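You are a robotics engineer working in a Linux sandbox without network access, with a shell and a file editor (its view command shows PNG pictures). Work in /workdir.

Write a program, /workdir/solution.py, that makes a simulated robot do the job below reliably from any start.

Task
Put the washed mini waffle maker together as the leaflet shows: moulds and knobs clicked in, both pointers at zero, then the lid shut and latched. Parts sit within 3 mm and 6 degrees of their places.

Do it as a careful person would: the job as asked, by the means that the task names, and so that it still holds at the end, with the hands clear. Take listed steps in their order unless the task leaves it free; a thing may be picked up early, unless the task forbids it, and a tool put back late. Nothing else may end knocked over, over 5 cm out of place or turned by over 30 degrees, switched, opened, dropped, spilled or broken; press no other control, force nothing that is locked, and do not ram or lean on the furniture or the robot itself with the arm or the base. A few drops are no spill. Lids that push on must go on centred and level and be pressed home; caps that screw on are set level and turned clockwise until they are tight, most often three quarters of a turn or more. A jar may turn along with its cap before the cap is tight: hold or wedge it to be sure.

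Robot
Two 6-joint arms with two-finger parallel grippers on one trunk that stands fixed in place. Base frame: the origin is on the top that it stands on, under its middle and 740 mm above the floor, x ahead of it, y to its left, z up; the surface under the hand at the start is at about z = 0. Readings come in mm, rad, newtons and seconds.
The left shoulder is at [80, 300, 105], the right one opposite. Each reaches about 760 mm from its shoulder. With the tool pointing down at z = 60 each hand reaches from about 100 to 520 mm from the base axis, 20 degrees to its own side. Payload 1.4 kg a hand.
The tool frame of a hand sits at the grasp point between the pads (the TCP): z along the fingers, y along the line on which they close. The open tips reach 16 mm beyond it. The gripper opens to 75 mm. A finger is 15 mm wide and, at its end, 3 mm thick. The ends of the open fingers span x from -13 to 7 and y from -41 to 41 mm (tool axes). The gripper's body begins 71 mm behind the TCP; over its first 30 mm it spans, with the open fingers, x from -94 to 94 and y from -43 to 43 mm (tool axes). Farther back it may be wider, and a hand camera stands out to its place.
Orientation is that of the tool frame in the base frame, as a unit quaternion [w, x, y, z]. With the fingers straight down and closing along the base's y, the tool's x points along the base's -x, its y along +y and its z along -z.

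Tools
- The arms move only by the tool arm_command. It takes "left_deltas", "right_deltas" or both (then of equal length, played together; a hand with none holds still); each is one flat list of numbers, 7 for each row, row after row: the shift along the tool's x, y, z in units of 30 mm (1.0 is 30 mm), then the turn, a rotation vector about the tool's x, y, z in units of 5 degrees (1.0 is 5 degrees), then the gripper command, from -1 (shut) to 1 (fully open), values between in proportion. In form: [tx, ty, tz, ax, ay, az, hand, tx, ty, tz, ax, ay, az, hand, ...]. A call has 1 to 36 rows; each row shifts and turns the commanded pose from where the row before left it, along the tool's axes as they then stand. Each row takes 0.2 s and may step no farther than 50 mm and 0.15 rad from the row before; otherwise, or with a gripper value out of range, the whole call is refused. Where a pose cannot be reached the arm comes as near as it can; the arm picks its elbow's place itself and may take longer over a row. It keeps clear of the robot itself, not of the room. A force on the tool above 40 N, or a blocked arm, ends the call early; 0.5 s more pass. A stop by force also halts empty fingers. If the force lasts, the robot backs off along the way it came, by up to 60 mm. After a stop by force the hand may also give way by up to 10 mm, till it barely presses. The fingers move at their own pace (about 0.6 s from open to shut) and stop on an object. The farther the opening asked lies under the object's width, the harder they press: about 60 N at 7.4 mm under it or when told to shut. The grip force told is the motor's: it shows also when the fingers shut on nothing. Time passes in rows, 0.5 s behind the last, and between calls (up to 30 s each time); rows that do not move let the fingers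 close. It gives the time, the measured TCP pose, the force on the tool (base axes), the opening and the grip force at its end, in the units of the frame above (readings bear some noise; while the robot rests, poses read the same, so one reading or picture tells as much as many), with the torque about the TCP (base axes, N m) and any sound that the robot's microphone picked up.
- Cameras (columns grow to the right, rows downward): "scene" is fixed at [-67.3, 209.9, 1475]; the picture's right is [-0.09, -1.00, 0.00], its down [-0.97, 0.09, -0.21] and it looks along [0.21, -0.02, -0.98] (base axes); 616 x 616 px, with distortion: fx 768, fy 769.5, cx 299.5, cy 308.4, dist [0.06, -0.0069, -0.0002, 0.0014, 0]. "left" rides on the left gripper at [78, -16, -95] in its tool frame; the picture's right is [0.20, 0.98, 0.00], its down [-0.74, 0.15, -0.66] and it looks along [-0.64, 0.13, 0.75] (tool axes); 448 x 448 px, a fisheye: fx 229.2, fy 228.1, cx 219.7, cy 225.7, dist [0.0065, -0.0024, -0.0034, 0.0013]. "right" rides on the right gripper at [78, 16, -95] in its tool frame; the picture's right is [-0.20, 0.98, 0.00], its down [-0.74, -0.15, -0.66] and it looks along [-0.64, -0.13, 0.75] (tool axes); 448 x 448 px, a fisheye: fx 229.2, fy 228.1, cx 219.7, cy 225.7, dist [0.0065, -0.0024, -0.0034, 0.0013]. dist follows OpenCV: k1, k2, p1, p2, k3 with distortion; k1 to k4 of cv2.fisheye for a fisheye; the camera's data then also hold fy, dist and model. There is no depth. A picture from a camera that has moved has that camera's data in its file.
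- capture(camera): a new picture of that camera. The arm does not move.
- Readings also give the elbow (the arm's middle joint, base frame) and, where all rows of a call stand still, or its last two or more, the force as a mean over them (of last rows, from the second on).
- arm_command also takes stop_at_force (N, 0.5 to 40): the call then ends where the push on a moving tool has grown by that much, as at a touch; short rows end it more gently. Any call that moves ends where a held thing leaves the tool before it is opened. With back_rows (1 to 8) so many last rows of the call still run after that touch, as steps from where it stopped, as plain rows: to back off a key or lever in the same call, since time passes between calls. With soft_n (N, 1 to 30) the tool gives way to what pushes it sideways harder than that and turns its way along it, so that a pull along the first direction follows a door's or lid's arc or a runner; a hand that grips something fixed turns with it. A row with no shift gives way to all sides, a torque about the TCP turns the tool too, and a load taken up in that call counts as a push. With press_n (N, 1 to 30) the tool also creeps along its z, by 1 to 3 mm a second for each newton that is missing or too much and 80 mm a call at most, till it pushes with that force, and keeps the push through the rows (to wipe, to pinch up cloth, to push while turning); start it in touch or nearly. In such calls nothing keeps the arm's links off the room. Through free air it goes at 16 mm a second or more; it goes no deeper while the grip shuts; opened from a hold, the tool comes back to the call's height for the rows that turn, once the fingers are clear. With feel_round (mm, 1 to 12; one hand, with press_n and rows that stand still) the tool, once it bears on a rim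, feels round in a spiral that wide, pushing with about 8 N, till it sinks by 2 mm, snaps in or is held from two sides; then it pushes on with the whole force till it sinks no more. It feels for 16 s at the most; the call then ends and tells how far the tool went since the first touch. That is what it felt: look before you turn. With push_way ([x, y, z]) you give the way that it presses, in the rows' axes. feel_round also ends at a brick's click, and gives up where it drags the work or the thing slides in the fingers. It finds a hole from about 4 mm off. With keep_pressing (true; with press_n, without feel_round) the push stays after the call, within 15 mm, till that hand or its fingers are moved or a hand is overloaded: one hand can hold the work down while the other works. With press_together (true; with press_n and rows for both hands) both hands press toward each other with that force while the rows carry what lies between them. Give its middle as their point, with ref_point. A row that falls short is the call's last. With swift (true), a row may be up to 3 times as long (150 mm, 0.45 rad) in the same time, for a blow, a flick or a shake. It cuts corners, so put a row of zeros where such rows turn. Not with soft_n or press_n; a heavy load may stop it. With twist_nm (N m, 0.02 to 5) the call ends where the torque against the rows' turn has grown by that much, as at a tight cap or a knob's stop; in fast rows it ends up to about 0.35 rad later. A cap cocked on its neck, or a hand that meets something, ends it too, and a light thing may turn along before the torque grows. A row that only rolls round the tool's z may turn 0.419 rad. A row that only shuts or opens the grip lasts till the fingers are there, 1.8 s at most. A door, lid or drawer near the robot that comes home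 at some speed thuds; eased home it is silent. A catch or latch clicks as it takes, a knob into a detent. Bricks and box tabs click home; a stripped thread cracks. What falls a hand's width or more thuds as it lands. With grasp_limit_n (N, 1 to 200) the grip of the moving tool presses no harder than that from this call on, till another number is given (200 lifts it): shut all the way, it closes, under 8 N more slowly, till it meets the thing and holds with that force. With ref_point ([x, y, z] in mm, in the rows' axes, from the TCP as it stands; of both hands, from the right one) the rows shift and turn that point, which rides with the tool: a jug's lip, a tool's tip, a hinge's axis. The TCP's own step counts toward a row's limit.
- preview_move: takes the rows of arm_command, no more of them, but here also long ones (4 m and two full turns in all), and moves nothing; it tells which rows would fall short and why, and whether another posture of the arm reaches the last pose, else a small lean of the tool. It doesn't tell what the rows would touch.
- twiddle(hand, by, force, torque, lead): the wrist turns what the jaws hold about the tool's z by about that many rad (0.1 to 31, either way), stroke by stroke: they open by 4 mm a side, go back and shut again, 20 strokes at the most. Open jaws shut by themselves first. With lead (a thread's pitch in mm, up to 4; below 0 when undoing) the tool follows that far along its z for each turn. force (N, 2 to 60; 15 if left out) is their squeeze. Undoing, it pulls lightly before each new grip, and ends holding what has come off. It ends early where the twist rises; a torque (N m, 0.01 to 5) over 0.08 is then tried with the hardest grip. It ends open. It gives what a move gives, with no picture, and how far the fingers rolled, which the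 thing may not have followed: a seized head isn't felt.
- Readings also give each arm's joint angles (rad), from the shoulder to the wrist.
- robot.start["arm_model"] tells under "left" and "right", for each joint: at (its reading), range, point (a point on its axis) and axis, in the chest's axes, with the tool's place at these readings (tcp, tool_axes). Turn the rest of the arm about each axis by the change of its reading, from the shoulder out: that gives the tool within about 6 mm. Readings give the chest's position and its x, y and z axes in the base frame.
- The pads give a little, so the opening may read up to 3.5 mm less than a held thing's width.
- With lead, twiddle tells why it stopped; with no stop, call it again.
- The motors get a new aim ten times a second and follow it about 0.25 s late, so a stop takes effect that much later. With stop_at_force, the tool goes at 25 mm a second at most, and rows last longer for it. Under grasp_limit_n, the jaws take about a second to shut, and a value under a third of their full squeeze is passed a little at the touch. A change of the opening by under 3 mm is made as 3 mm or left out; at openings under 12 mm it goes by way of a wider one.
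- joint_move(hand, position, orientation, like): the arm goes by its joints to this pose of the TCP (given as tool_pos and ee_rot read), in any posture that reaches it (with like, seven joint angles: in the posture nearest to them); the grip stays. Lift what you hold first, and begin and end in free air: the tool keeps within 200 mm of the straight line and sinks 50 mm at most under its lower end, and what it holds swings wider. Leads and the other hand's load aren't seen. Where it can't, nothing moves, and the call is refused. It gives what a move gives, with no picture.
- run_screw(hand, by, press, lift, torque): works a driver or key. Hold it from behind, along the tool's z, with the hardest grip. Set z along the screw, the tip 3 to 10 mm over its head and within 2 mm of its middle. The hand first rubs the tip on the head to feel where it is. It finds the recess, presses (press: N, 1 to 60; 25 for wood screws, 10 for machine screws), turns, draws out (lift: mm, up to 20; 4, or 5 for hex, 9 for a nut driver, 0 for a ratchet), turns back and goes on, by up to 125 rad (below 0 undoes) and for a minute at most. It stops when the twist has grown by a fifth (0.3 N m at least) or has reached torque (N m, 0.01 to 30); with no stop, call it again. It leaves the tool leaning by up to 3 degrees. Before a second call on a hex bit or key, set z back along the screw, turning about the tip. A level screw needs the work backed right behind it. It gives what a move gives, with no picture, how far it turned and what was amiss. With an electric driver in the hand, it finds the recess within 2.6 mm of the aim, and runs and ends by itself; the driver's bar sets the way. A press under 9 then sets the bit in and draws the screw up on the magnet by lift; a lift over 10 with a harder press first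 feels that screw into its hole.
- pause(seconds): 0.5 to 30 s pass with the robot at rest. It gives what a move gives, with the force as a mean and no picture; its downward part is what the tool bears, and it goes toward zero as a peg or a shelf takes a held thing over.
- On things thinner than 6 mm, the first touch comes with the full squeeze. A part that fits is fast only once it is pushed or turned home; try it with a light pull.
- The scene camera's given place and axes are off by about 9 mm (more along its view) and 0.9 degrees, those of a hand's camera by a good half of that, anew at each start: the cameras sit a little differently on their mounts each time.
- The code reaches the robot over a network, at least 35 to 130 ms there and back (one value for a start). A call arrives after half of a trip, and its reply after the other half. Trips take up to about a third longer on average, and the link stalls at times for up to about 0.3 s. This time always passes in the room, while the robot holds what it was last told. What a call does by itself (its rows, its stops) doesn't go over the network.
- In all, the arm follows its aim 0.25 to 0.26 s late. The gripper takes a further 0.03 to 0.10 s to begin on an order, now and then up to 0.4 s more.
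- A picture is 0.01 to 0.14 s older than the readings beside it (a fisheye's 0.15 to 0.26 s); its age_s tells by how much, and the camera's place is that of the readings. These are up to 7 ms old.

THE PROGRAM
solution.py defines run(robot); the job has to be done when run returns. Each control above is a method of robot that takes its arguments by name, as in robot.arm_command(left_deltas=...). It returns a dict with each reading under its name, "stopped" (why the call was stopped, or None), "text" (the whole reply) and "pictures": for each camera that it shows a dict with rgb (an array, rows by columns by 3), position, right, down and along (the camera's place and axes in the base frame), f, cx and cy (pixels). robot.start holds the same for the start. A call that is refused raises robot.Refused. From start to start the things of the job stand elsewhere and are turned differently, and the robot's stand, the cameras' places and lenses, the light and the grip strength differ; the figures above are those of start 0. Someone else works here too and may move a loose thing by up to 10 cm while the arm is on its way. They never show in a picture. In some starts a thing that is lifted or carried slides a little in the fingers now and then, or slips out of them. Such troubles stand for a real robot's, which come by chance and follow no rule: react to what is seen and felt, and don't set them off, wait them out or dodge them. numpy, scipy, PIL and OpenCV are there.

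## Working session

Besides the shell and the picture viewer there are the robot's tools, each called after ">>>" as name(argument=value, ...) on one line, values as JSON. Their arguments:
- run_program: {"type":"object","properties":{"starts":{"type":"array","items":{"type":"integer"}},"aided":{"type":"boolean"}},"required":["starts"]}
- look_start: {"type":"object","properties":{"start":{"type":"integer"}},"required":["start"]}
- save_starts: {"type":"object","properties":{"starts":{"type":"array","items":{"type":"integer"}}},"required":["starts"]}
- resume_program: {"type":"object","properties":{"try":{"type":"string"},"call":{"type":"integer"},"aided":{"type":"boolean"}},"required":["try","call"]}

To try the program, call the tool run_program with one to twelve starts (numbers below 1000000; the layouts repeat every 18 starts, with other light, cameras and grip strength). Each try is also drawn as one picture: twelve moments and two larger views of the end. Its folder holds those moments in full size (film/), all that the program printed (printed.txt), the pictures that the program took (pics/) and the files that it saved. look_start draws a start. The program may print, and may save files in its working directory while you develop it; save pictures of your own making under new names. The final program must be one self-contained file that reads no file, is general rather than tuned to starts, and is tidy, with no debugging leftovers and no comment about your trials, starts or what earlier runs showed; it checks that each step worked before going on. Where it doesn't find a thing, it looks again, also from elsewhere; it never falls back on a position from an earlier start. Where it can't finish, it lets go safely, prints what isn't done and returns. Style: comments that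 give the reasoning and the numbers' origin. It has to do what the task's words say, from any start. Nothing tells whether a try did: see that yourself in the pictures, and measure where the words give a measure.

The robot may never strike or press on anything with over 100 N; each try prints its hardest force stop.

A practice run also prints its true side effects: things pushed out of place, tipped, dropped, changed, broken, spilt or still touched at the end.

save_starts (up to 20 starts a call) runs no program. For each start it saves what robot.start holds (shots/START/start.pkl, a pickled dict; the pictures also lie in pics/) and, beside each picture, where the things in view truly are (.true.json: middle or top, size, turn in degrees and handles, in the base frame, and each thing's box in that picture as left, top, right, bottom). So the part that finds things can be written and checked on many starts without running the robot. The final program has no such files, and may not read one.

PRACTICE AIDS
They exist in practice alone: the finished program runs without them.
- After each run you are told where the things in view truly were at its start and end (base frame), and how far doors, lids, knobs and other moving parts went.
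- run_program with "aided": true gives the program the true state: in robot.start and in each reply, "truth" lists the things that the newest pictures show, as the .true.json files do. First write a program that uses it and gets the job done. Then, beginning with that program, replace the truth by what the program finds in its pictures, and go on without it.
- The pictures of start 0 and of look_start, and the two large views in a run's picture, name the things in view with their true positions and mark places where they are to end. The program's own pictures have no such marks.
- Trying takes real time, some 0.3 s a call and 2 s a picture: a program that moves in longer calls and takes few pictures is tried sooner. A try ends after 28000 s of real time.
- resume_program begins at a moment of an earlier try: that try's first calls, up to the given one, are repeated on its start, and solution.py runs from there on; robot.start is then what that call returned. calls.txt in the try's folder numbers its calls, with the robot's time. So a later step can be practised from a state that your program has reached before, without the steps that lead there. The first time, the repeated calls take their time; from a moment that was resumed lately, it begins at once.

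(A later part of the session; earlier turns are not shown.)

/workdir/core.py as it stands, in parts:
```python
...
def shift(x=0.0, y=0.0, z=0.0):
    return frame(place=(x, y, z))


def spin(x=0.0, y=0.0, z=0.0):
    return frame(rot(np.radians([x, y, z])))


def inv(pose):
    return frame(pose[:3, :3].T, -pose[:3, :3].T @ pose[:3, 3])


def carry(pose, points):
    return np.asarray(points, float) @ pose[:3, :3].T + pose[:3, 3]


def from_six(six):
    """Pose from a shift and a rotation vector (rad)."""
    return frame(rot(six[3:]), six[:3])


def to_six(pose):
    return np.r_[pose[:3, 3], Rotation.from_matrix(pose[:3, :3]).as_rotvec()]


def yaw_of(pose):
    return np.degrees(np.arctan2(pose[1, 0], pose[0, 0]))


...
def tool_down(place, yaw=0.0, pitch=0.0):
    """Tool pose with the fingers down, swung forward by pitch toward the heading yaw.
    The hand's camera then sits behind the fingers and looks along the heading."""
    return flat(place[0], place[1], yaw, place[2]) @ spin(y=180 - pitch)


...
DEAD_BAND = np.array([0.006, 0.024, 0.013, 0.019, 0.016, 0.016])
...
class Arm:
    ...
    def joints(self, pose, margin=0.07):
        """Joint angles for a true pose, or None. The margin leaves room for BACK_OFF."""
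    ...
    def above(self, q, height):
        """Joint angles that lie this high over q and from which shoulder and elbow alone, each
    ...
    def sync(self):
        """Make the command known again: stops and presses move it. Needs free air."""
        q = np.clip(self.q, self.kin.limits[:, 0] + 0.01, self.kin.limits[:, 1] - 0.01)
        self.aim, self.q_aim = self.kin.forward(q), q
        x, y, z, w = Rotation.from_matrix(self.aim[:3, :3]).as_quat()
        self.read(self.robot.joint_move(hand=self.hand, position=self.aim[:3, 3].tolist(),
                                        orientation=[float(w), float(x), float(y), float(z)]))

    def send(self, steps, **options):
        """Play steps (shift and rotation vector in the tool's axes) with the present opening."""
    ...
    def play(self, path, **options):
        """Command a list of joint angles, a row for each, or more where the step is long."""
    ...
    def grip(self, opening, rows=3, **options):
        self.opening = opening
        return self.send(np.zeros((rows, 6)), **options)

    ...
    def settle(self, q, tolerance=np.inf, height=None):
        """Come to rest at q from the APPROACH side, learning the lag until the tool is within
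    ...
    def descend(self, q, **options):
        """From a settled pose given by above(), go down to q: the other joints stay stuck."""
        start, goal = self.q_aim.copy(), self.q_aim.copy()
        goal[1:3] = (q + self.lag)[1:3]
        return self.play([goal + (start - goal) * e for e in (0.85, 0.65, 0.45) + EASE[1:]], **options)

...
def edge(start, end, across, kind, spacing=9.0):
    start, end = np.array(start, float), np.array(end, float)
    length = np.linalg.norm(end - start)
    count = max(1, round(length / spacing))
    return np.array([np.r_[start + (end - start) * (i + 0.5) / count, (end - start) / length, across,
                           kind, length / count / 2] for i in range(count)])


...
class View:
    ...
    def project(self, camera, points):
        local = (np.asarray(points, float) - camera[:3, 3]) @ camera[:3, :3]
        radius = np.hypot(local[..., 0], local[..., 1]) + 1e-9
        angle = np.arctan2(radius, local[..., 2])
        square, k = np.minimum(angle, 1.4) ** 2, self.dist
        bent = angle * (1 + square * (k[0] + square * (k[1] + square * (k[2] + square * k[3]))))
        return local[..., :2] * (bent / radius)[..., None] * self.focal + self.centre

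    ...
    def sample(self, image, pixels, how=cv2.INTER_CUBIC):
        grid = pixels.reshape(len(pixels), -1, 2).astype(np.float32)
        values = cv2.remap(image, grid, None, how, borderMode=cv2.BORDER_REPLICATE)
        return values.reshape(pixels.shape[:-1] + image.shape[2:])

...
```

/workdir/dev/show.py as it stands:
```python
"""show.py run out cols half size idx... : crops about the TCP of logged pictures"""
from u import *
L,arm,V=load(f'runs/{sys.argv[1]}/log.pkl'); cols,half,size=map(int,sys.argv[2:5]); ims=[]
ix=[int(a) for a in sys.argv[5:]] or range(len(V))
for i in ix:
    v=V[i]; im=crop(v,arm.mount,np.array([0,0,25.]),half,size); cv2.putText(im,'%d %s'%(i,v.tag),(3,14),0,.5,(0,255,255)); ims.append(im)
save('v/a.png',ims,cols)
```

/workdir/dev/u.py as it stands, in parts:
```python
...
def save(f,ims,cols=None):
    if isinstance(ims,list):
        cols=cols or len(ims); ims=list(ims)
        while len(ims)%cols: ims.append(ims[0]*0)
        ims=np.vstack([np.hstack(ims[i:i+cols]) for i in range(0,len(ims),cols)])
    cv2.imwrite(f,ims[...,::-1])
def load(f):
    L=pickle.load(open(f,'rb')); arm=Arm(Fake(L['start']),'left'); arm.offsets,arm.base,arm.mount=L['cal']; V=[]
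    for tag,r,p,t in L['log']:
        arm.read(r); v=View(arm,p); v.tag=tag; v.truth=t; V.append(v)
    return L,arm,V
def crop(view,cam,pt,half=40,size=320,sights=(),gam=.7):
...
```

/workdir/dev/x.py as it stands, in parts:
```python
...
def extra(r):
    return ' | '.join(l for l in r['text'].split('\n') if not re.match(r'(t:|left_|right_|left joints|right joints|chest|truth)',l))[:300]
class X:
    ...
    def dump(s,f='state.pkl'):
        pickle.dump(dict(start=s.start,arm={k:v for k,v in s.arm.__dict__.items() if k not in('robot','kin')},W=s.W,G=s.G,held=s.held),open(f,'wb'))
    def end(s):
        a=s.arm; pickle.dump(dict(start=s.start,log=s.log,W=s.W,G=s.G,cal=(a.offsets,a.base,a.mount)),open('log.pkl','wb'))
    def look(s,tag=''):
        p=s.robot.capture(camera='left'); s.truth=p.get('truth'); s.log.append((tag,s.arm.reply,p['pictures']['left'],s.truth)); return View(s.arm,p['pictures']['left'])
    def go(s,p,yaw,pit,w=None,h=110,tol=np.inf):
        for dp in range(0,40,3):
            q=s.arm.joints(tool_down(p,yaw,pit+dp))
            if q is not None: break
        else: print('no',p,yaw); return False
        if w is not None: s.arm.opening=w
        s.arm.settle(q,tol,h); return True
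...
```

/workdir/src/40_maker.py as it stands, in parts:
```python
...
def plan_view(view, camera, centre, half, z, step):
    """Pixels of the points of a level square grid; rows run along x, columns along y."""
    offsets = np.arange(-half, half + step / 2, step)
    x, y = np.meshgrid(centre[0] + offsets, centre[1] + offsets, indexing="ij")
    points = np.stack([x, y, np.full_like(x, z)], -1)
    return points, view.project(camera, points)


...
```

View /workdir/v/a.png

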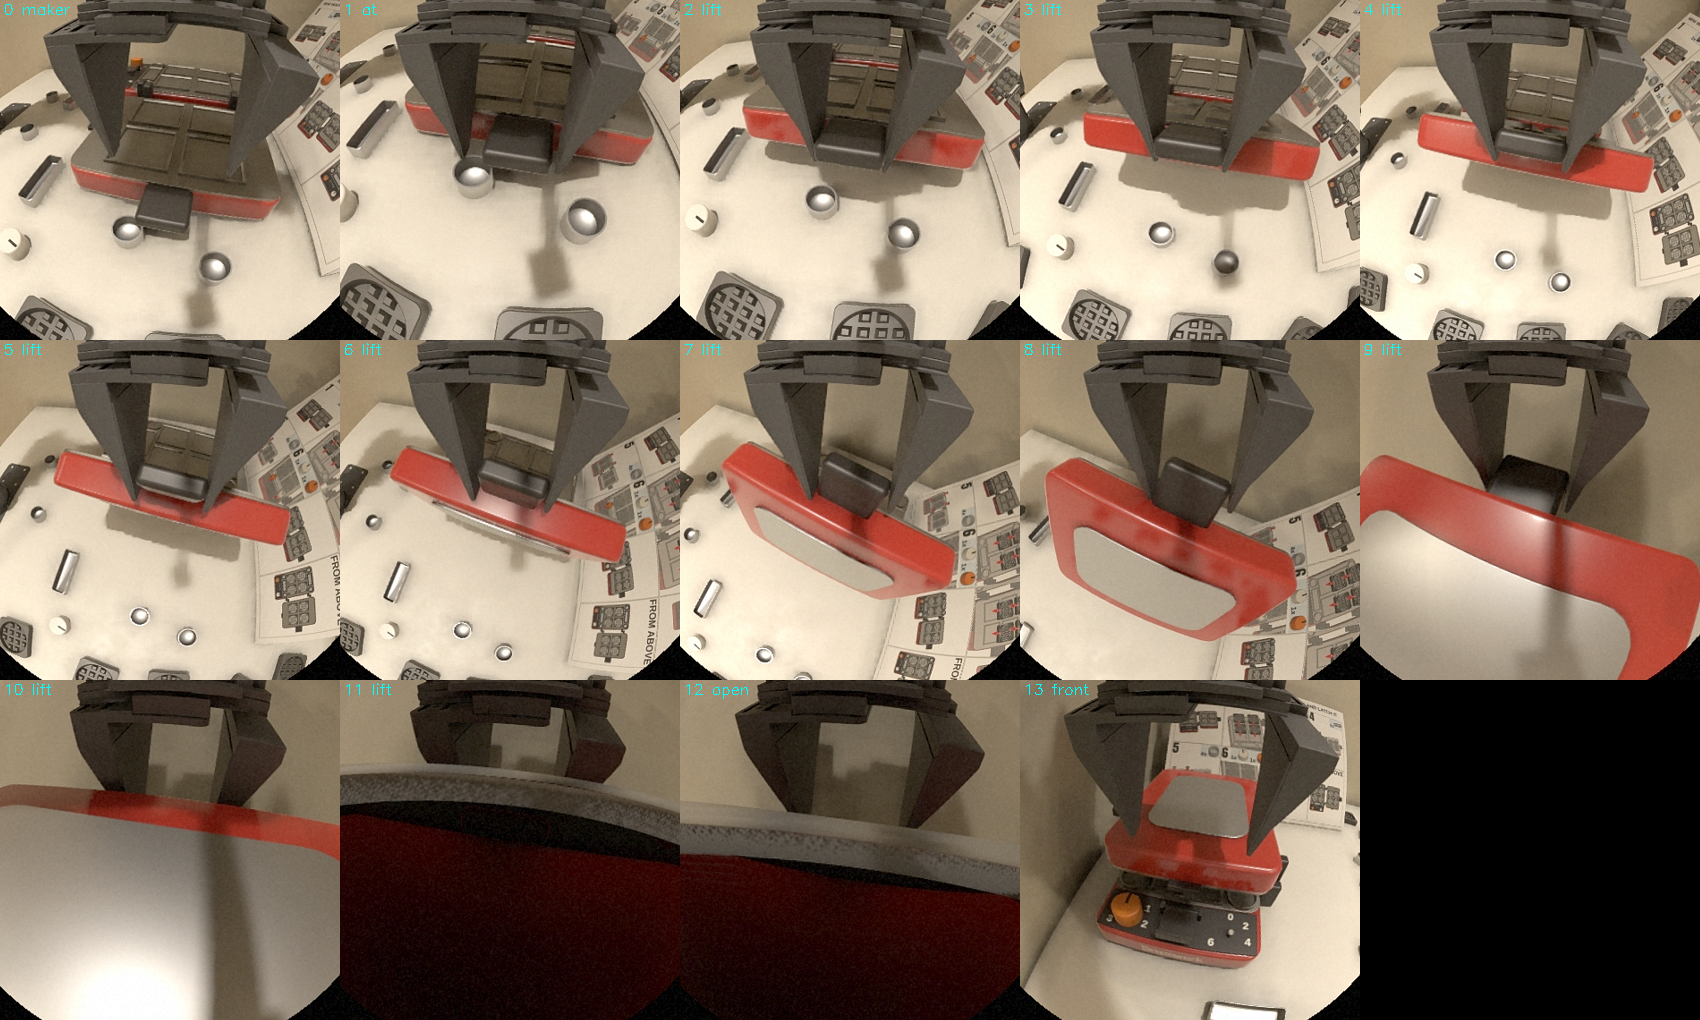

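```bash
cd /workdir && tail -1 runs/020_start29/calls.txt; cat > solution.py <<'E'
import sys; sys.path.insert(0,'/workdir/dev')
from x import *
def run(robot):
    x=X(robot,'/workdir/runs/020_start29/s3.pkl'); arm=x.arm
    for p,y,pit in [((-135,0,125),0,10),((-150,0,75),0,20),((-165,20,70),60,20),((-160,20,70),85,25),((-150,-20,75),-50,10),((-60,0,135),0,10),((-60,0,135),70,10)]:
        if x.go(carry(x.W,p),yaw_of(x.W)+y,pit,75,h=130): x.look('latch')
    x.go(carry(x.W,(-150,0,110)),0,10,h=130); x.dump('s4.pkl')
    x.end()
E
```

```text
91 155.9 s capture
```

>>> resume_program(try="020_start29", call=91, aided=true)

```text
start 29: the program ran to its end; ended at 197 s after 16 calls; force stops 0; side effects: none; picture: runs/021_start29/film.png
truly, at the start (base frame, mm): mini waffle maker middle [388.0, 477.0, 28.0], turned -92.0 degrees; drip trough middle [202.0, 415.0, 8.0], turned -98.0 degrees; drip trough middle [261.0, 221.0, 8.0], turned -92.0 degrees; corner cup middle [139.0, 417.0, 8.0], turned -118.0 degrees; corner cup middle [175.0, 299.0, 8.0], turned -110.0 degrees; corner cup middle [373.0, 187.0, 8.0], turned -101.0 degrees; corner cup middle [446.0, 165.0, 8.0], turned -111.0 degrees; mini mould middle [208.0, 92.0, 7.0], turned -82.0 degrees; mini mould middle [196.0, 14.0, 7.0], turned -97.0 degrees; mini mould middle [337.0, 77.0, 7.0], turned -99.0 degrees; mini mould middle [333.0, 4.0, 7.0], turned -90.0 degrees; mini mould middle [432.0, 83.0, 7.0], turned -88.0 degrees; mini mould middle [423.0, 7.0, 7.0], turned -91.0 degrees; mini mould middle [625.0, 100.0, 7.0], turned -101.0 degrees; mini mould middle [537.0, 71.0, 7.0], turned -124.0 degrees; heat knob middle [215.0, 184.0, 9.0], turned -100.0 degrees
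truly, at the end (base frame, mm): mini waffle maker middle [382.0, 478.0, 28.0], turned -92.0 degrees; drip trough middle [202.0, 415.0, 8.0], turned -98.0 degrees; drip trough middle [261.0, 221.0, 8.0], turned -92.0 degrees; corner cup middle [139.0, 417.0, 8.0], turned -118.0 degrees; corner cup middle [175.0, 299.0, 8.0], turned -110.0 degrees; corner cup middle [379.0, 185.0, 8.0], turned -102.0 degrees; corner cup middle [446.0, 165.0, 8.0], turned -111.0 degrees; mini mould middle [208.0, 92.0, 7.0], turned -82.0 degrees; mini mould middle [196.0, 14.0, 7.0], turned -97.0 degrees; mini mould middle [337.0, 77.0, 7.0], turned -99.0 degrees; mini mould middle [333.0, 4.0, 7.0], turned -90.0 degrees; mini mould middle [432.0, 83.0, 7.0], turned -88.0 degrees; mini mould middle [423.0, 7.0, 7.0], turned -91.0 degrees; mini mould middle [625.0, 100.0, 7.0], turned -101.0 degrees; mini mould middle [537.0, 71.0, 7.0], turned -124.0 degrees; heat knob middle [278.0, 537.0, 46.0], turned -92.0 degrees
```

```bash
cd /workdir && cat > dev/t22.py <<'E'
from u import *
L,arm,V=load('runs/021_start29/log.pkl'); W=L['W']@shift(-8,-1)
save('v/a.png',[crop(v,v.camera,carry(W,(-125,0,50)),95,440,gam=.55) for v in V],4)
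print([t for t in V[0].truth if 'maker' in t['name'] or 'latch' in t['name']])
E
python dev/t22.py
```

```text
[{'name': 'mini waffle maker', 'centre': [382.0, 478.0, 28.0], 'size': [177.0, 256.0, 55.0], 'yaw': -92.0, 'tilt': 0, 'foot_top_z': [0.0, 56.0]}]
```

View /workdir/v/a.png

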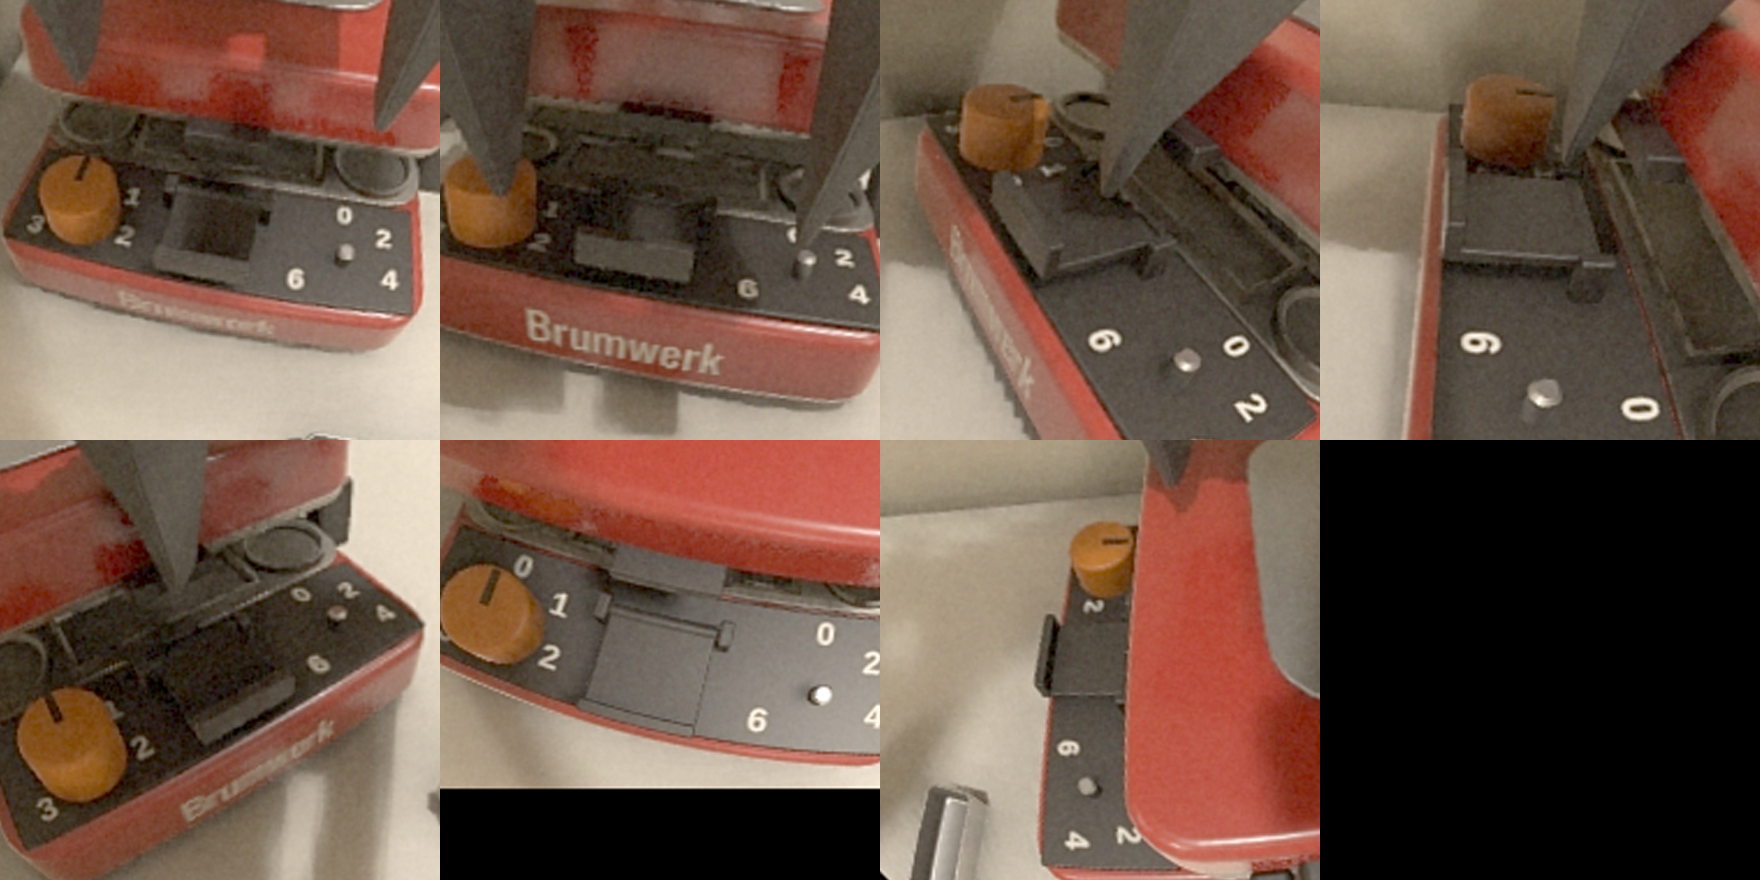

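```bash
cd /workdir && cat > dev/t22.py <<'E'
from u import *
L,arm,V=load('runs/021_start29/log.pkl'); W=L['W']@shift(-8,-1)
DIG=np.array([(-109.6,47.15),(-117.9,32.1),(-134.9,29.8),(-139.1,62.6),(-109.5,-46.6),(-117.7,-61.7),(-134.7,-64.4),(-139.1,-31.0)]); DIG=np.c_[DIG,np.full(8,38.6)]
use={0:[2,3,4,5,6,7],1:[6,7],2:[4,5,7],3:[4,7],4:[2,3,4,5,6,7],5:[0,1,2,4,7],6:[5,6,7]}
obs=[]
for it in range(3):
  obs=[]
  for i,ix in use.items():
    v=V[i]
    for k in ix:
        c=DIG[k].copy()
        for _ in range(3):
            pts,px=plan_view(v,inv(W)@v.camera,c,6,38.6,.4); I=v.sample(v.gray,px); I=I*(np.linalg.norm(pts-c,axis=2)<6); bg=np.median(I[I>0]); w=np.clip(I-(bg+.4*(I.max()-bg)),0,None); c=(pts*w[...,None]).sum((0,1))/w.sum()
        obs.append((i,k,v.project(inv(W)@v.camera,c)))
  def res(p):
    P=W@from_six(p[:6]*[1,1,1,.01,.01,.01]); S=p[6:].reshape(-1,3)
    return np.r_[np.concatenate([V[i].project(inv(P)@shift(*S[i])@V[i].camera,DIG[k])-u for i,k,u in obs]),S.ravel()/2,p[3:5]*3]
  r=least_squares(res,np.zeros(27),loss='soft_l1'); W=W@from_six(r.x[:6]*[1,1,1,.01,.01,.01]); S=r.x[6:].reshape(-1,3)
print(to_six(W),S,np.abs(r.fun).mean())
C=[inv(W)@shift(*S[i])@V[i].camera for i in range(7)]
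pickle.dump(C,open('dev/latchcams.pkl','wb'))
E
python dev/t22.py; cat > dev/t23.py <<'E'
from u import *
L,arm,V=load('runs/021_start29/log.pkl'); C=pickle.load(open('dev/latchcams.pkl','rb'))
def box(x0,x1,y0,y1,z0,z1):
    E=[]
    for y in (y0,y1):
        for z in (z0,z1): E.append(edge((x0,y,z),(x1,y,z),(0,0,0),0,2))
    for x in (x0,x1):
        for z in (z0,z1): E.append(edge((x,y0,z),(x,y1,z),(0,0,0),0,2))
        for y in (y0,y1): E.append(edge((x,y,z0),(x,y,z1),(0,0,0),0,2))
    return np.vstack(E)
B=eval(sys.argv[1]); M=np.vstack([box(*b) for b in B])
save('v/a.png',[crop(V[i],C[i],np.array([-128,0,52.]),h,560,[(C[i],M)],gam=.5) for i,h in ((0,45),(1,75),(2,70),(3,70),(4,55),(5,55))],3)
E
python dev/t23.py "[(-146,-113,-16,16,44,47),(-149,-146,-16,16,44,56),(-111,-102,-14,14,68,74)]"
```

```text
[414.99 489.57   0.2   -0.    -0.    -0.03] [[-0.3   0.69  0.41]
 [-0.76 -0.81 -0.54]
 [ 0.36 -1.66 -0.1 ]
 [ 0.59 -1.47 -0.31]
 [-0.9   0.79  0.23]
 [-0.32  1.28  0.47]
 [ 1.54  0.82 -0.16]] 0.2842070600529347
```

View /workdir/v/a.png

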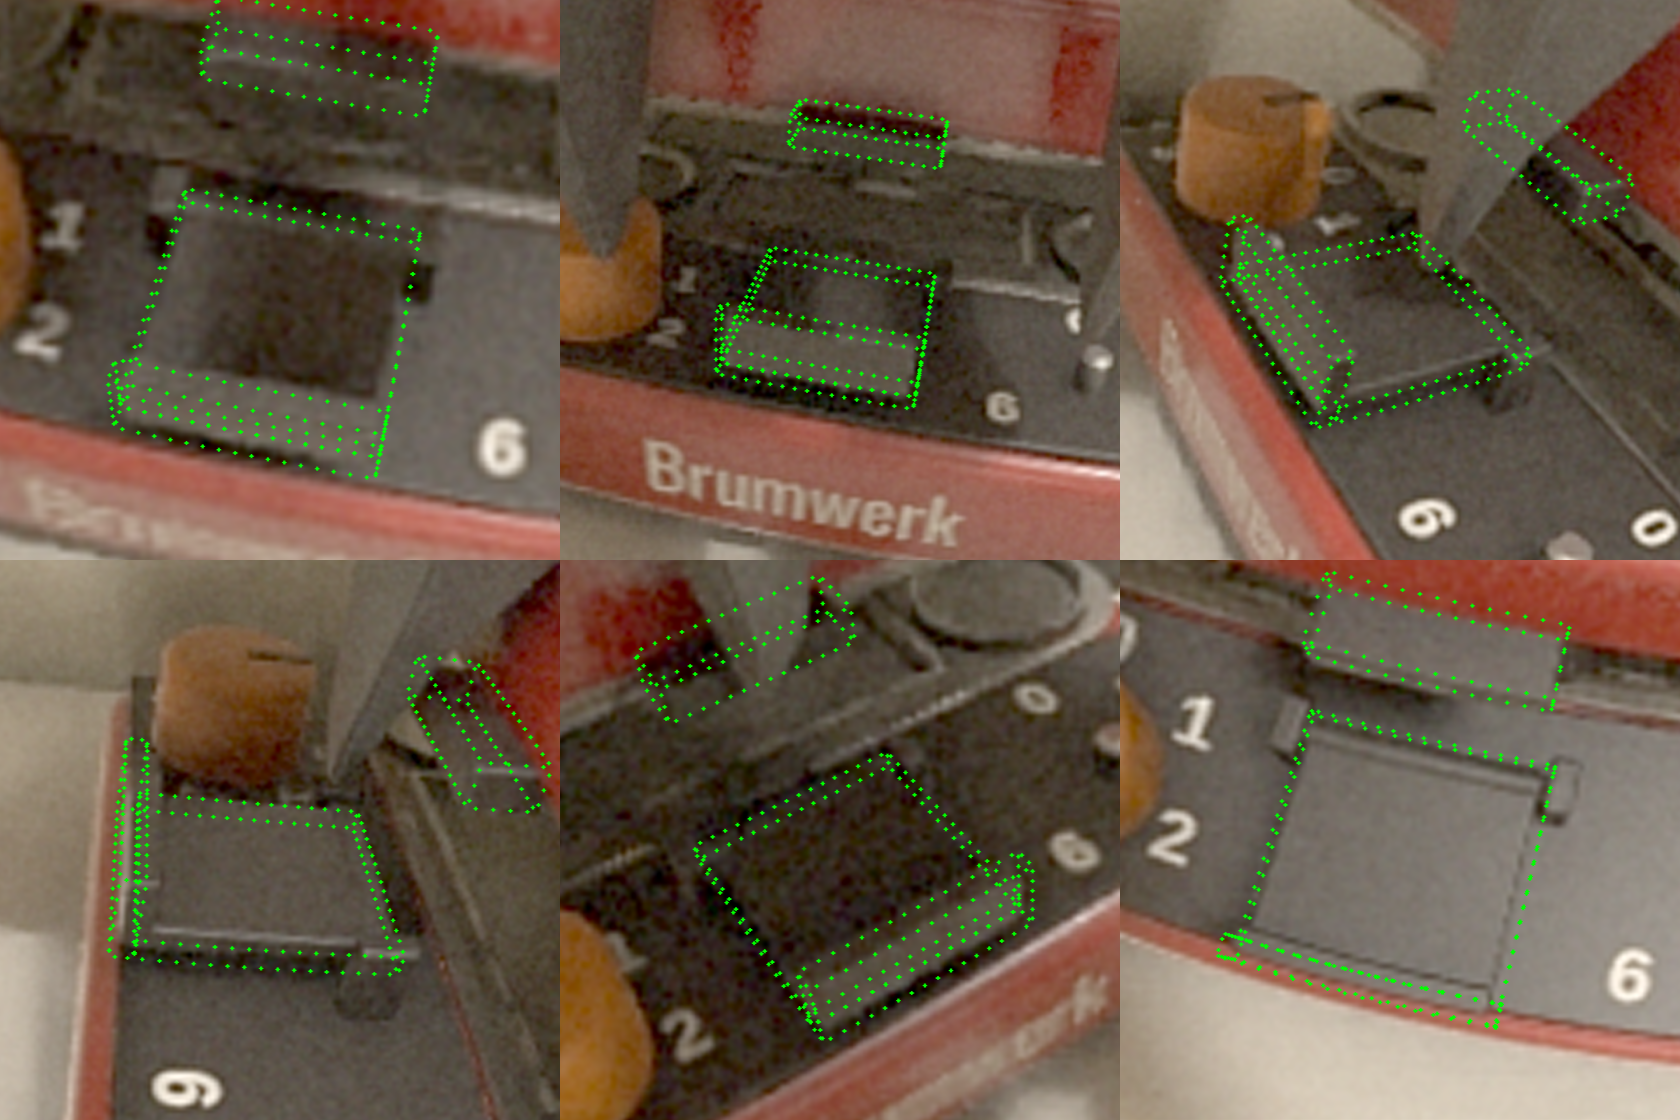

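```bash
cd /workdir && echo "pickle.dump(W,open('dev/latchW.pkl','wb'))" >> dev/t22.py && python dev/t22.py >/dev/null; tail -1 runs/021_start29/calls.txt; cat > solution.py <<'E'
import sys; sys.path.insert(0,'/workdir/dev')
from x import *
def G(t,p=38): 
    c=carry(shift(-114.5,0,45.5)@spin(y=t),(-28,0,3)); return tool_down(c,0,p)@shift(-2,0,-9)
def run(robot):
    x=X(robot,'/workdir/runs/021_start29/s4.pkl'); arm=x.arm; L=pickle.load(open('/workdir/dev/latchW.pkl','rb'))
    T=np.arange(0,96,5.); Q=np.array([arm.joints(L@G(t),0) for t in T])
    arm.opening=42; q=Q[0]; arm.settle(arm.above(q,28),1,height=120); arm.descend(q); x.look('at')
    r=arm.grip(0,6,grasp_limit_n=30); print(arm.width,extra(r))
    V=np.gradient(Q,axis=0); C=Q+DEAD_BAND*np.tanh(V/0.001)
    for i in range(1,len(T),3):
        r=arm.play(list(C[i:i+3])); c=carry(inv(L)@arm.pose,(2,0,9))-[-114.5,0,45.5]
        print(T[min(i+2,len(T)-1)],'y %.1f r %.1f a %.1f'%(c[1],np.hypot(c[0],c[2])-28.2,np.degrees(np.arctan2(c[2],-c[0]))-6),arm.force,arm.width,extra(r)); x.look('lift')
        print('    ',[(t['name'],t['centre'],t.get('yaw'),t.get('tilt')) for t in x.truth if t['centre'][2]>20 and 'knob' not in t['name']])
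        if r['stopped']: break
    r=arm.grip(45,4); print(arm.force,extra(r)); x.look('open')
    arm.send([np.r_[0,0,-10,0,0,0]]*5); arm.sync()
    x.go(carry(L,(-150,0,110)),yaw_of(L),15,75,h=110); x.look('front'); print([t for t in x.truth if 'maker' in t['name']]); x.dump('s5.pkl')
    x.go(carry(L,(-170,20,80)),yaw_of(L)+70,20,75,h=110); x.look('side')
    x.end()
E
```

```text
107 197.1 s arm_command
```

>>> resume_program(try="021_start29", call=107, aided=true)

```text
start 29: the program ran to its end; ended at 229 s after 27 calls; force stops 0; side effects: none; picture: runs/022_start29/film.png
truly, at the start (base frame, mm): mini waffle maker middle [388.0, 477.0, 28.0], turned -92.0 degrees; drip trough middle [202.0, 415.0, 8.0], turned -98.0 degrees; drip trough middle [261.0, 221.0, 8.0], turned -92.0 degrees; corner cup middle [139.0, 417.0, 8.0], turned -118.0 degrees; corner cup middle [175.0, 299.0, 8.0], turned -110.0 degrees; corner cup middle [373.0, 187.0, 8.0], turned -101.0 degrees; corner cup middle [446.0, 165.0, 8.0], turned -111.0 degrees; mini mould middle [208.0, 92.0, 7.0], turned -82.0 degrees; mini mould middle [196.0, 14.0, 7.0], turned -97.0 degrees; mini mould middle [337.0, 77.0, 7.0], turned -99.0 degrees; mini mould middle [333.0, 4.0, 7.0], turned -90.0 degrees; mini mould middle [432.0, 83.0, 7.0], turned -88.0 degrees; mini mould middle [423.0, 7.0, 7.0], turned -91.0 degrees; mini mould middle [625.0, 100.0, 7.0], turned -101.0 degrees; mini mould middle [537.0, 71.0, 7.0], turned -124.0 degrees; heat knob middle [215.0, 184.0, 9.0], turned -100.0 degrees
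truly, at the end (base frame, mm): mini waffle maker middle [382.0, 478.0, 28.0], turned -92.0 degrees; drip trough middle [202.0, 415.0, 8.0], turned -98.0 degrees; drip trough middle [261.0, 221.0, 8.0], turned -92.0 degrees; corner cup middle [139.0, 417.0, 8.0], turned -118.0 degrees; corner cup middle [175.0, 299.0, 8.0], turned -110.0 degrees; corner cup middle [379.0, 185.0, 8.0], turned -102.0 degrees; corner cup middle [446.0, 165.0, 8.0], turned -111.0 degrees; mini mould middle [208.0, 92.0, 7.0], turned -82.0 degrees; mini mould middle [196.0, 14.0, 7.0], turned -97.0 degrees; mini mould middle [337.0, 77.0, 7.0], turned -99.0 degrees; mini mould middle [333.0, 4.0, 7.0], turned -90.0 degrees; mini mould middle [432.0, 83.0, 7.0], turned -88.0 degrees; mini mould middle [423.0, 7.0, 7.0], turned -91.0 degrees; mini mould middle [625.0, 100.0, 7.0], turned -101.0 degrees; mini mould middle [537.0, 71.0, 7.0], turned -124.0 degrees; heat knob middle [278.0, 537.0, 46.0], turned -92.0 degrees
30.0 
15.0 y 0.8 r 0.5 a 1.5 [ 1.5  0.9 -6.4] 30.0 
     [('mini waffle maker', [382.0, 478.0, 28.0], -92.0, 0)]
30.0 y 0.7 r 0.6 a 3.8 [-1.  -3.4 -6.3] 30.0 
     [('mini waffle maker', [382.0, 478.0, 28.0], -92.0, 0)]
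45.0 y 0.8 r 0.2 a 5.3 [-3.  -3.6 -7.1] 30.0 
     [('mini waffle maker', [382.0, 478.0, 28.0], -92.0, 0)]
60.0 y 0.9 r -0.1 a 7.4 [-6.2 -1.5 -5.8] 30.0 
     [('mini waffle maker', [382.0, 478.0, 28.0], -92.0, 0)]
75.0 y 1.1 r -0.5 a 9.2 [-7.5 -1.9 -5.5] 30.0 
     [('mini waffle maker', [382.0, 478.0, 28.0], -92.0, 0)]
90.0 y 1.2 r -0.6 a 11.1 [-10.8   0.   -2.3] 30.0 
     [('mini waffle maker', [382.0, 478.0, 28.0], -92.0, 0)]
95.0 y 1.2 r -0.8 a 11.5 [-12.6  -1.5  -1. ] 30.0 
     [('mini waffle maker', [382.0, 478.0, 28.0], -92.0, 0)]
[-5.4 -2.1 -1.3] 
[{'name': 'mini waffle maker', 'centre': [382.0, 478.0, 28.0], 'size': [177.0, 256.0, 55.0], 'yaw': -92.0, 'tilt': 0, 'foot_top_z': [0.0, 56.0]}]
```

```bash
cd /workdir && python dev/show.py 022_start29 4 110 380 0 1 4 7 8 9 10
```

```text
(no output)
```

View /workdir/v/a.png

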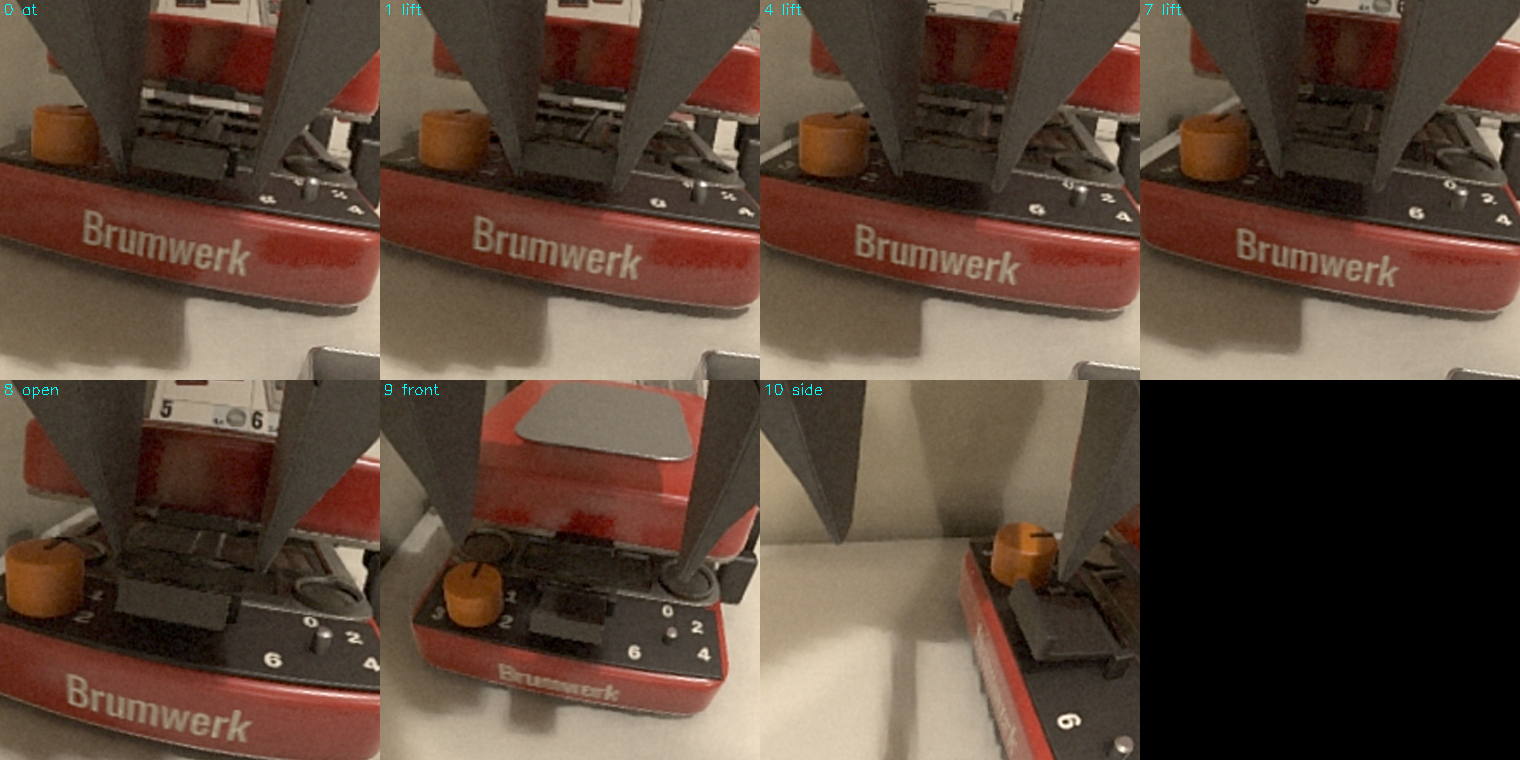

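```bash
cd /workdir && cat > solution.py <<'E'
import sys; sys.path.insert(0,'/workdir/dev')
from x import *
def G(t,d=0,p=38): 
    c=carry(shift(-114.5,0,45.5)@spin(y=t),(-30,0,4+d)); return tool_down(c,0,p)@shift(-2,0,-10)
def run(robot):
    x=X(robot,'/workdir/runs/021_start29/s4.pkl'); arm=x.arm; L=pickle.load(open('/workdir/dev/latchW.pkl','rb'))
    arm.opening=42; q=arm.joints(L@G(0),0); arm.settle(arm.above(q,28),1,height=120); arm.descend(q); x.look('at')
    r=arm.grip(0,6,grasp_limit_n=20); print(arm.width,extra(r))
    a=0; d=10
    for i in range(30):
        r=arm.play([arm.joints(L@G(a+4,d),0)]*2); c=carry(inv(L)@arm.pose,(2,0,10))-[-114.5,0,45.5]
        b=np.degrees(np.arctan2(c[2],-c[0]))-7.6
        print(d,'y %.1f r %.1f a %.1f'%(c[1],np.hypot(c[0],c[2])-30.2,b),arm.force,arm.width,extra(r))
        if i%3==0: x.look('lift')
        d+=5 if b-a<3 else 0 if b-a<10 else -4; a=b
        if r['stopped'] or a>95 or d>70: break
    x.look('end')
    arm.play([arm.joints(L@G(a,0),0)]*2)
    r=arm.grip(45,4); print(arm.force,extra(r)); x.look('open')
    arm.send([np.r_[0,0,-10,0,0,0]]*5); arm.sync()
    x.go(carry(L,(-150,0,110)),yaw_of(L),15,75,h=110); x.look('front'); print([t for t in x.truth if 'maker' in t['name']]); x.dump('s5.pkl')
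    x.go(carry(L,(-170,20,80)),yaw_of(L)+70,20,75,h=110); x.look('side')
    x.end()
E
```

```text
(no output)
```

>>> resume_program(try="021_start29", call=107, aided=true)

```text
start 29: the program ran to its end; ended at 249 s after 50 calls; force stops 0; side effects: none; picture: runs/023_start29/film.png
truly, at the start (base frame, mm): mini waffle maker middle [388.0, 477.0, 28.0], turned -92.0 degrees; drip trough middle [202.0, 415.0, 8.0], turned -98.0 degrees; drip trough middle [261.0, 221.0, 8.0], turned -92.0 degrees; corner cup middle [139.0, 417.0, 8.0], turned -118.0 degrees; corner cup middle [175.0, 299.0, 8.0], turned -110.0 degrees; corner cup middle [373.0, 187.0, 8.0], turned -101.0 degrees; corner cup middle [446.0, 165.0, 8.0], turned -111.0 degrees; mini mould middle [208.0, 92.0, 7.0], turned -82.0 degrees; mini mould middle [196.0, 14.0, 7.0], turned -97.0 degrees; mini mould middle [337.0, 77.0, 7.0], turned -99.0 degrees; mini mould middle [333.0, 4.0, 7.0], turned -90.0 degrees; mini mould middle [432.0, 83.0, 7.0], turned -88.0 degrees; mini mould middle [423.0, 7.0, 7.0], turned -91.0 degrees; mini mould middle [625.0, 100.0, 7.0], turned -101.0 degrees; mini mould middle [537.0, 71.0, 7.0], turned -124.0 degrees; heat knob middle [215.0, 184.0, 9.0], turned -100.0 degrees
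truly, at the end (base frame, mm): mini waffle maker middle [386.0, 477.0, 28.0], turned -92.0 degrees; drip trough middle [202.0, 415.0, 8.0], turned -98.0 degrees; drip trough middle [261.0, 221.0, 8.0], turned -92.0 degrees; corner cup middle [139.0, 417.0, 8.0], turned -118.0 degrees; corner cup middle [175.0, 299.0, 8.0], turned -110.0 degrees; corner cup middle [379.0, 185.0, 8.0], turned -102.0 degrees; corner cup middle [446.0, 165.0, 8.0], turned -111.0 degrees; mini mould middle [208.0, 92.0, 7.0], turned -82.0 degrees; mini mould middle [196.0, 14.0, 7.0], turned -97.0 degrees; mini mould middle [337.0, 77.0, 7.0], turned -99.0 degrees; mini mould middle [333.0, 4.0, 7.0], turned -90.0 degrees; mini mould middle [432.0, 83.0, 7.0], turned -88.0 degrees; mini mould middle [423.0, 7.0, 7.0], turned -91.0 degrees; mini mould middle [625.0, 100.0, 7.0], turned -101.0 degrees; mini mould middle [537.0, 71.0, 7.0], turned -124.0 degrees; heat knob middle [282.0, 535.0, 46.0], turned -91.0 degrees
30.0 
10 y 1.2 r -0.6 a 0.1 [ 2.1  0.  -4.9] 30.0 
15 y 1.2 r 0.2 a 6.8 [ 1.9  0.5 -7.8] 30.0 
15 y 1.0 r -0.1 a 11.7 [ 0.6  0.3 -7.2] 30.0 
15 y 0.9 r 0.1 a 15.3 [-0.8 -0.4 -8.5] 30.0 
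15 y 0.4 r 0.2 a 16.9 [-0.7  0.6 -6.5] 30.0 
20 y 0.8 r 0.8 a 27.1 [-0.2  1.1 -7.9] 30.0 
16 y 0.8 r 0.8 a 28.9 [-3.1 -1.  -6.7] 30.0 
21 y 0.6 r 1.3 a 39.3 [-2.6 -2.1 -7.6] 30.0 
17 y 0.5 r 1.0 a 40.5 [-4.3 -1.  -5. ] 30.0 
22 y 0.7 r 1.4 a 49.7 [-4.9 -2.5 -6.1] 30.0 
22 y 0.2 r 1.7 a 57.3 [-5.9 -2.3 -3.8] 30.0 
22 y 0.5 r 1.9 a 63.5 [-7.3 -0.7 -1.2] 30.0 
22 y 0.4 r 2.1 a 70.5 [-6.9 -1.1 -0.1] 30.0 
22 y 0.4 r 2.2 a 81.6 [-7.9 -1.1  1.1] 30.0 
18 y 0.5 r 2.0 a 82.2 [-11.   -0.4   4. ] 30.0 
23 y 0.5 r 1.8 a 82.2 [-15.4  -0.9   5. ] 30.0 
28 y 0.5 r 1.7 a 81.4 [-17.2  -0.3   7.8] 30.0 
33 y 0.5 r 1.6 a 80.7 [-18.   -0.4   8.5] 30.0 
38 y 0.3 r 1.5 a 79.6 [-20.2   0.5   9.3] 30.0 
43 y 0.3 r 1.4 a 78.9 [-21.5  -0.7   7.9] 30.0 
48 y 0.5 r 1.1 a 78.1 [-21.6   0.8   9.1] 30.0 
53 y 0.5 r 1.0 a 77.3 [-22.6   1.   10.5] 30.0 
58 y 0.6 r 0.9 a 76.7 [-23.4   0.2   9. ] 30.3 
63 y -1.0 r 0.3 a 83.2 [-19.8  -0.6   8.8] 30.3 
63 y -0.9 r -0.1 a 83.6 [-24.1   1.3  13.4] 30.3 
68 y -0.9 r -0.3 a 83.5 [-27.1   0.9  14.8] 30.0 
[3.3 3.4 1.6] 
[{'name': 'mini waffle maker', 'centre': [386.0, 477.0, 28.0], 'size': [177.0, 256.0, 55.0], 'yaw': -92.0, 'tilt': 0, 'foot_top_z': [0.0, 56.0]}]
```

```bash
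cd /workdir && python dev/show.py 023_start29 4 90 400 3 4 5 6 10 11 12 13
```

```text
(no output)
```

View /workdir/v/a.png

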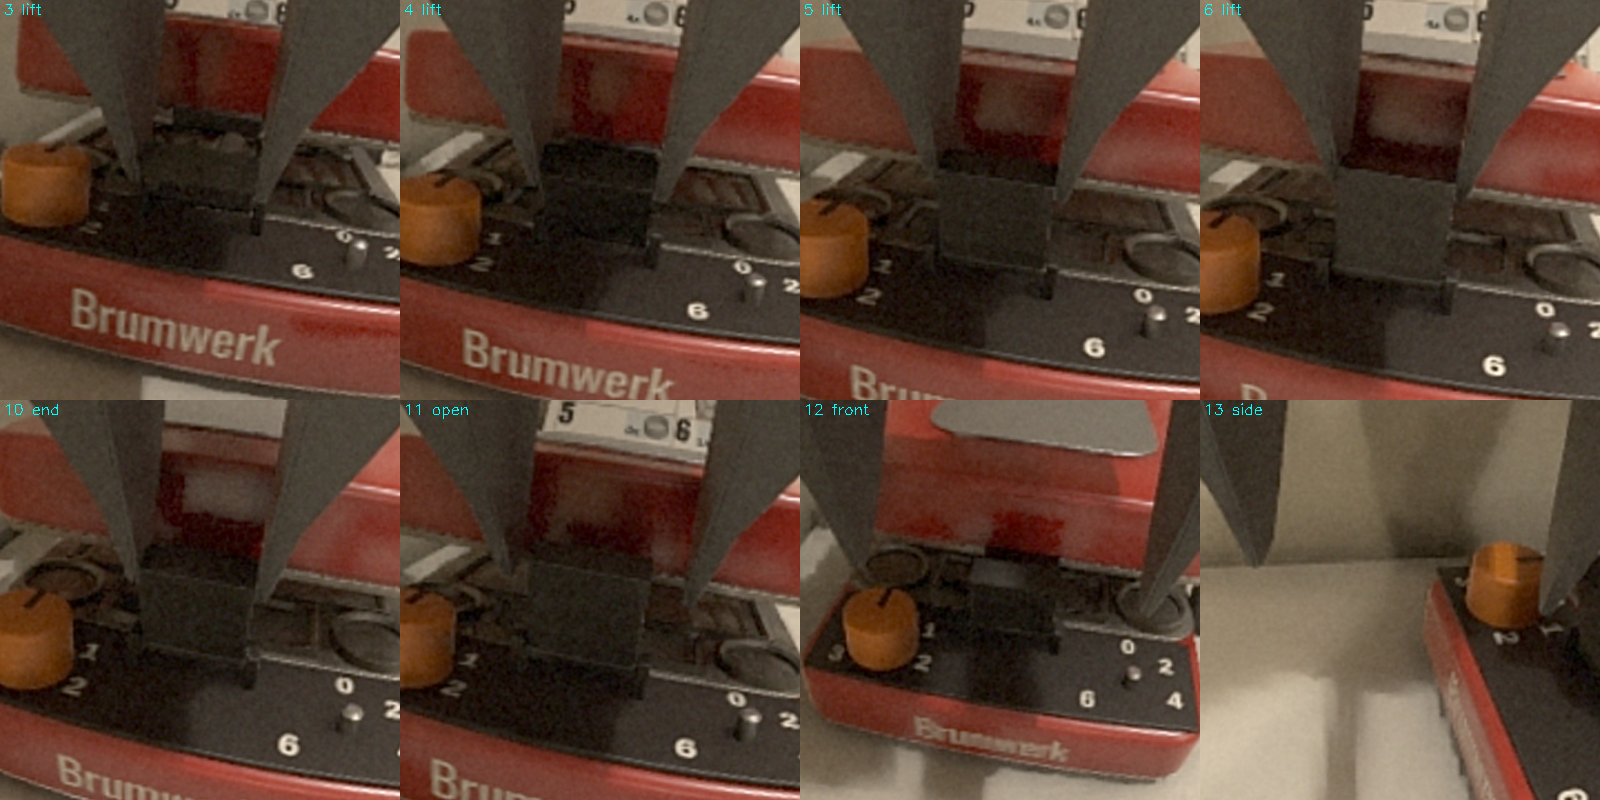

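```bash
cd /workdir && tail -4 runs/023_start29/calls.txt; grep -rh "parts that move" runs/*/ 2>/dev/null | head; ls runs/023_start29; cat > solution.py <<'E'
import sys; sys.path.insert(0,'/workdir/dev')
from x import *
def run(robot):
    x=X(robot,'/workdir/runs/023_start29/s5.pkl'); arm=x.arm; L=shift(4,-1)@pickle.load(open('/workdir/dev/latchW.pkl','rb'))
    x.go(carry(L,(-125,40,125)),yaw_of(L)+90,10,75,h=125); x.look('side')
    G=lambda X:L@tool_down((X,0,68),0,50)@shift(-2,0,-16)
    arm.opening=0; arm.settle(arm.joints(G(-140),0),1.5,height=120); x.look('at')
    for X_ in range(-135,-75,6):
        r=arm.play([arm.joints(G(X_),0)]*2); print(X_,carry(inv(L)@arm.pose,(2,0,16)),arm.force,extra(r))
        if arm.force[0]<-17: break
    x.look('pushed')
    arm.play([arm.joints(G(X),0) for X in (-110,-130,-150)])
    x.go(carry(L,(-125,40,125)),yaw_of(L)+90,10,75,h=125); x.look('side')
    x.go((250,100,130),-40,0,75,h=130)
    x.end()
E
```

```text
154 243.7 s arm_command
155 243.8 s capture
156 248.8 s arm_command
157 248.9 s capture
calls.txt
film
film.png
log.pkl
pics
printed.txt
s5.pkl
solution.py
```

>>> resume_program(try="023_start29", call=155, aided=true)

```text
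start 29: the program ran to its end; ended at 282 s after 20 calls; force stops 0; side effects: none; picture: runs/024_start29/film.png
truly, at the start (base frame, mm): mini waffle maker middle [388.0, 477.0, 28.0], turned -92.0 degrees; drip trough middle [202.0, 415.0, 8.0], turned -98.0 degrees; drip trough middle [261.0, 221.0, 8.0], turned -92.0 degrees; corner cup middle [139.0, 417.0, 8.0], turned -118.0 degrees; corner cup middle [175.0, 299.0, 8.0], turned -110.0 degrees; corner cup middle [373.0, 187.0, 8.0], turned -101.0 degrees; corner cup middle [446.0, 165.0, 8.0], turned -111.0 degrees; mini mould middle [208.0, 92.0, 7.0], turned -82.0 degrees; mini mould middle [196.0, 14.0, 7.0], turned -97.0 degrees; mini mould middle [337.0, 77.0, 7.0], turned -99.0 degrees; mini mould middle [333.0, 4.0, 7.0], turned -90.0 degrees; mini mould middle [432.0, 83.0, 7.0], turned -88.0 degrees; mini mould middle [423.0, 7.0, 7.0], turned -91.0 degrees; mini mould middle [625.0, 100.0, 7.0], turned -101.0 degrees; mini mould middle [537.0, 71.0, 7.0], turned -124.0 degrees; heat knob middle [215.0, 184.0, 9.0], turned -100.0 degrees
truly, at the end (base frame, mm): mini waffle maker middle [386.0, 477.0, 28.0], turned -92.0 degrees; drip trough middle [202.0, 415.0, 8.0], turned -98.0 degrees; corner cup middle [139.0, 417.0, 8.0], turned -118.0 degrees; corner cup middle [379.0, 185.0, 8.0], turned -102.0 degrees; corner cup middle [446.0, 165.0, 8.0], turned -111.0 degrees; mini mould middle [208.0, 92.0, 7.0], turned -82.0 degrees; mini mould middle [196.0, 14.0, 7.0], turned -97.0 degrees; mini mould middle [333.0, 4.0, 7.0], turned -90.0 degrees; mini mould middle [432.0, 83.0, 7.0], turned -88.0 degrees; mini mould middle [423.0, 7.0, 7.0], turned -91.0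 degrees; mini mould middle [625.0, 100.0, 7.0], turned -101.0 degrees; mini mould middle [537.0, 71.0, 7.0], turned -124.0 degrees; heat knob middle [282.0, 535.0, 46.0], turned -91.0 degrees; timer knob middle [275.0, 141.0, 9.0], turned -102.0 degrees; big waffle middle [358.0, -410.0, 19.0], turned -90.0 degrees; raspberry middle [403.0, -170.0, 14.0], turned 63.0 degrees
-135 [-138.3   -2.5   67.2] [-1.8 -0.7 -0.6] 
-129 [-132.1   -5.1   68.1] [-2.8  0.  -0.5] 
-123 [-126.9   -5.1   67.3] [-3.  -1.7  1.9] 
-117 [-126.3   -6.1   63.3] [-4.3 -1.3  1. ] 
-111 [-125.3   -7.3   58.6] [-6.1 -1.1 -0.3] 
-105 [-124.8   -8.8   54.8] [-6.2 -1.5 -1. ] 
-99 [-124.    -9.2   51.4] [-8.8 -1.2 -0.3] 
-93 [-123.3   -8.7   49.6] [-12.5  -2.3   1.9] 
-87 [-122.8   -8.7   46.1] [-13.4  -2.1   0.7] 
-81 [-122.2  -10.5   41.7] [-14.5  -1.7   1.9]
```

```bash
cd /workdir && python dev/show.py 024_start29 4 130 440
```

```text
(no output)
```

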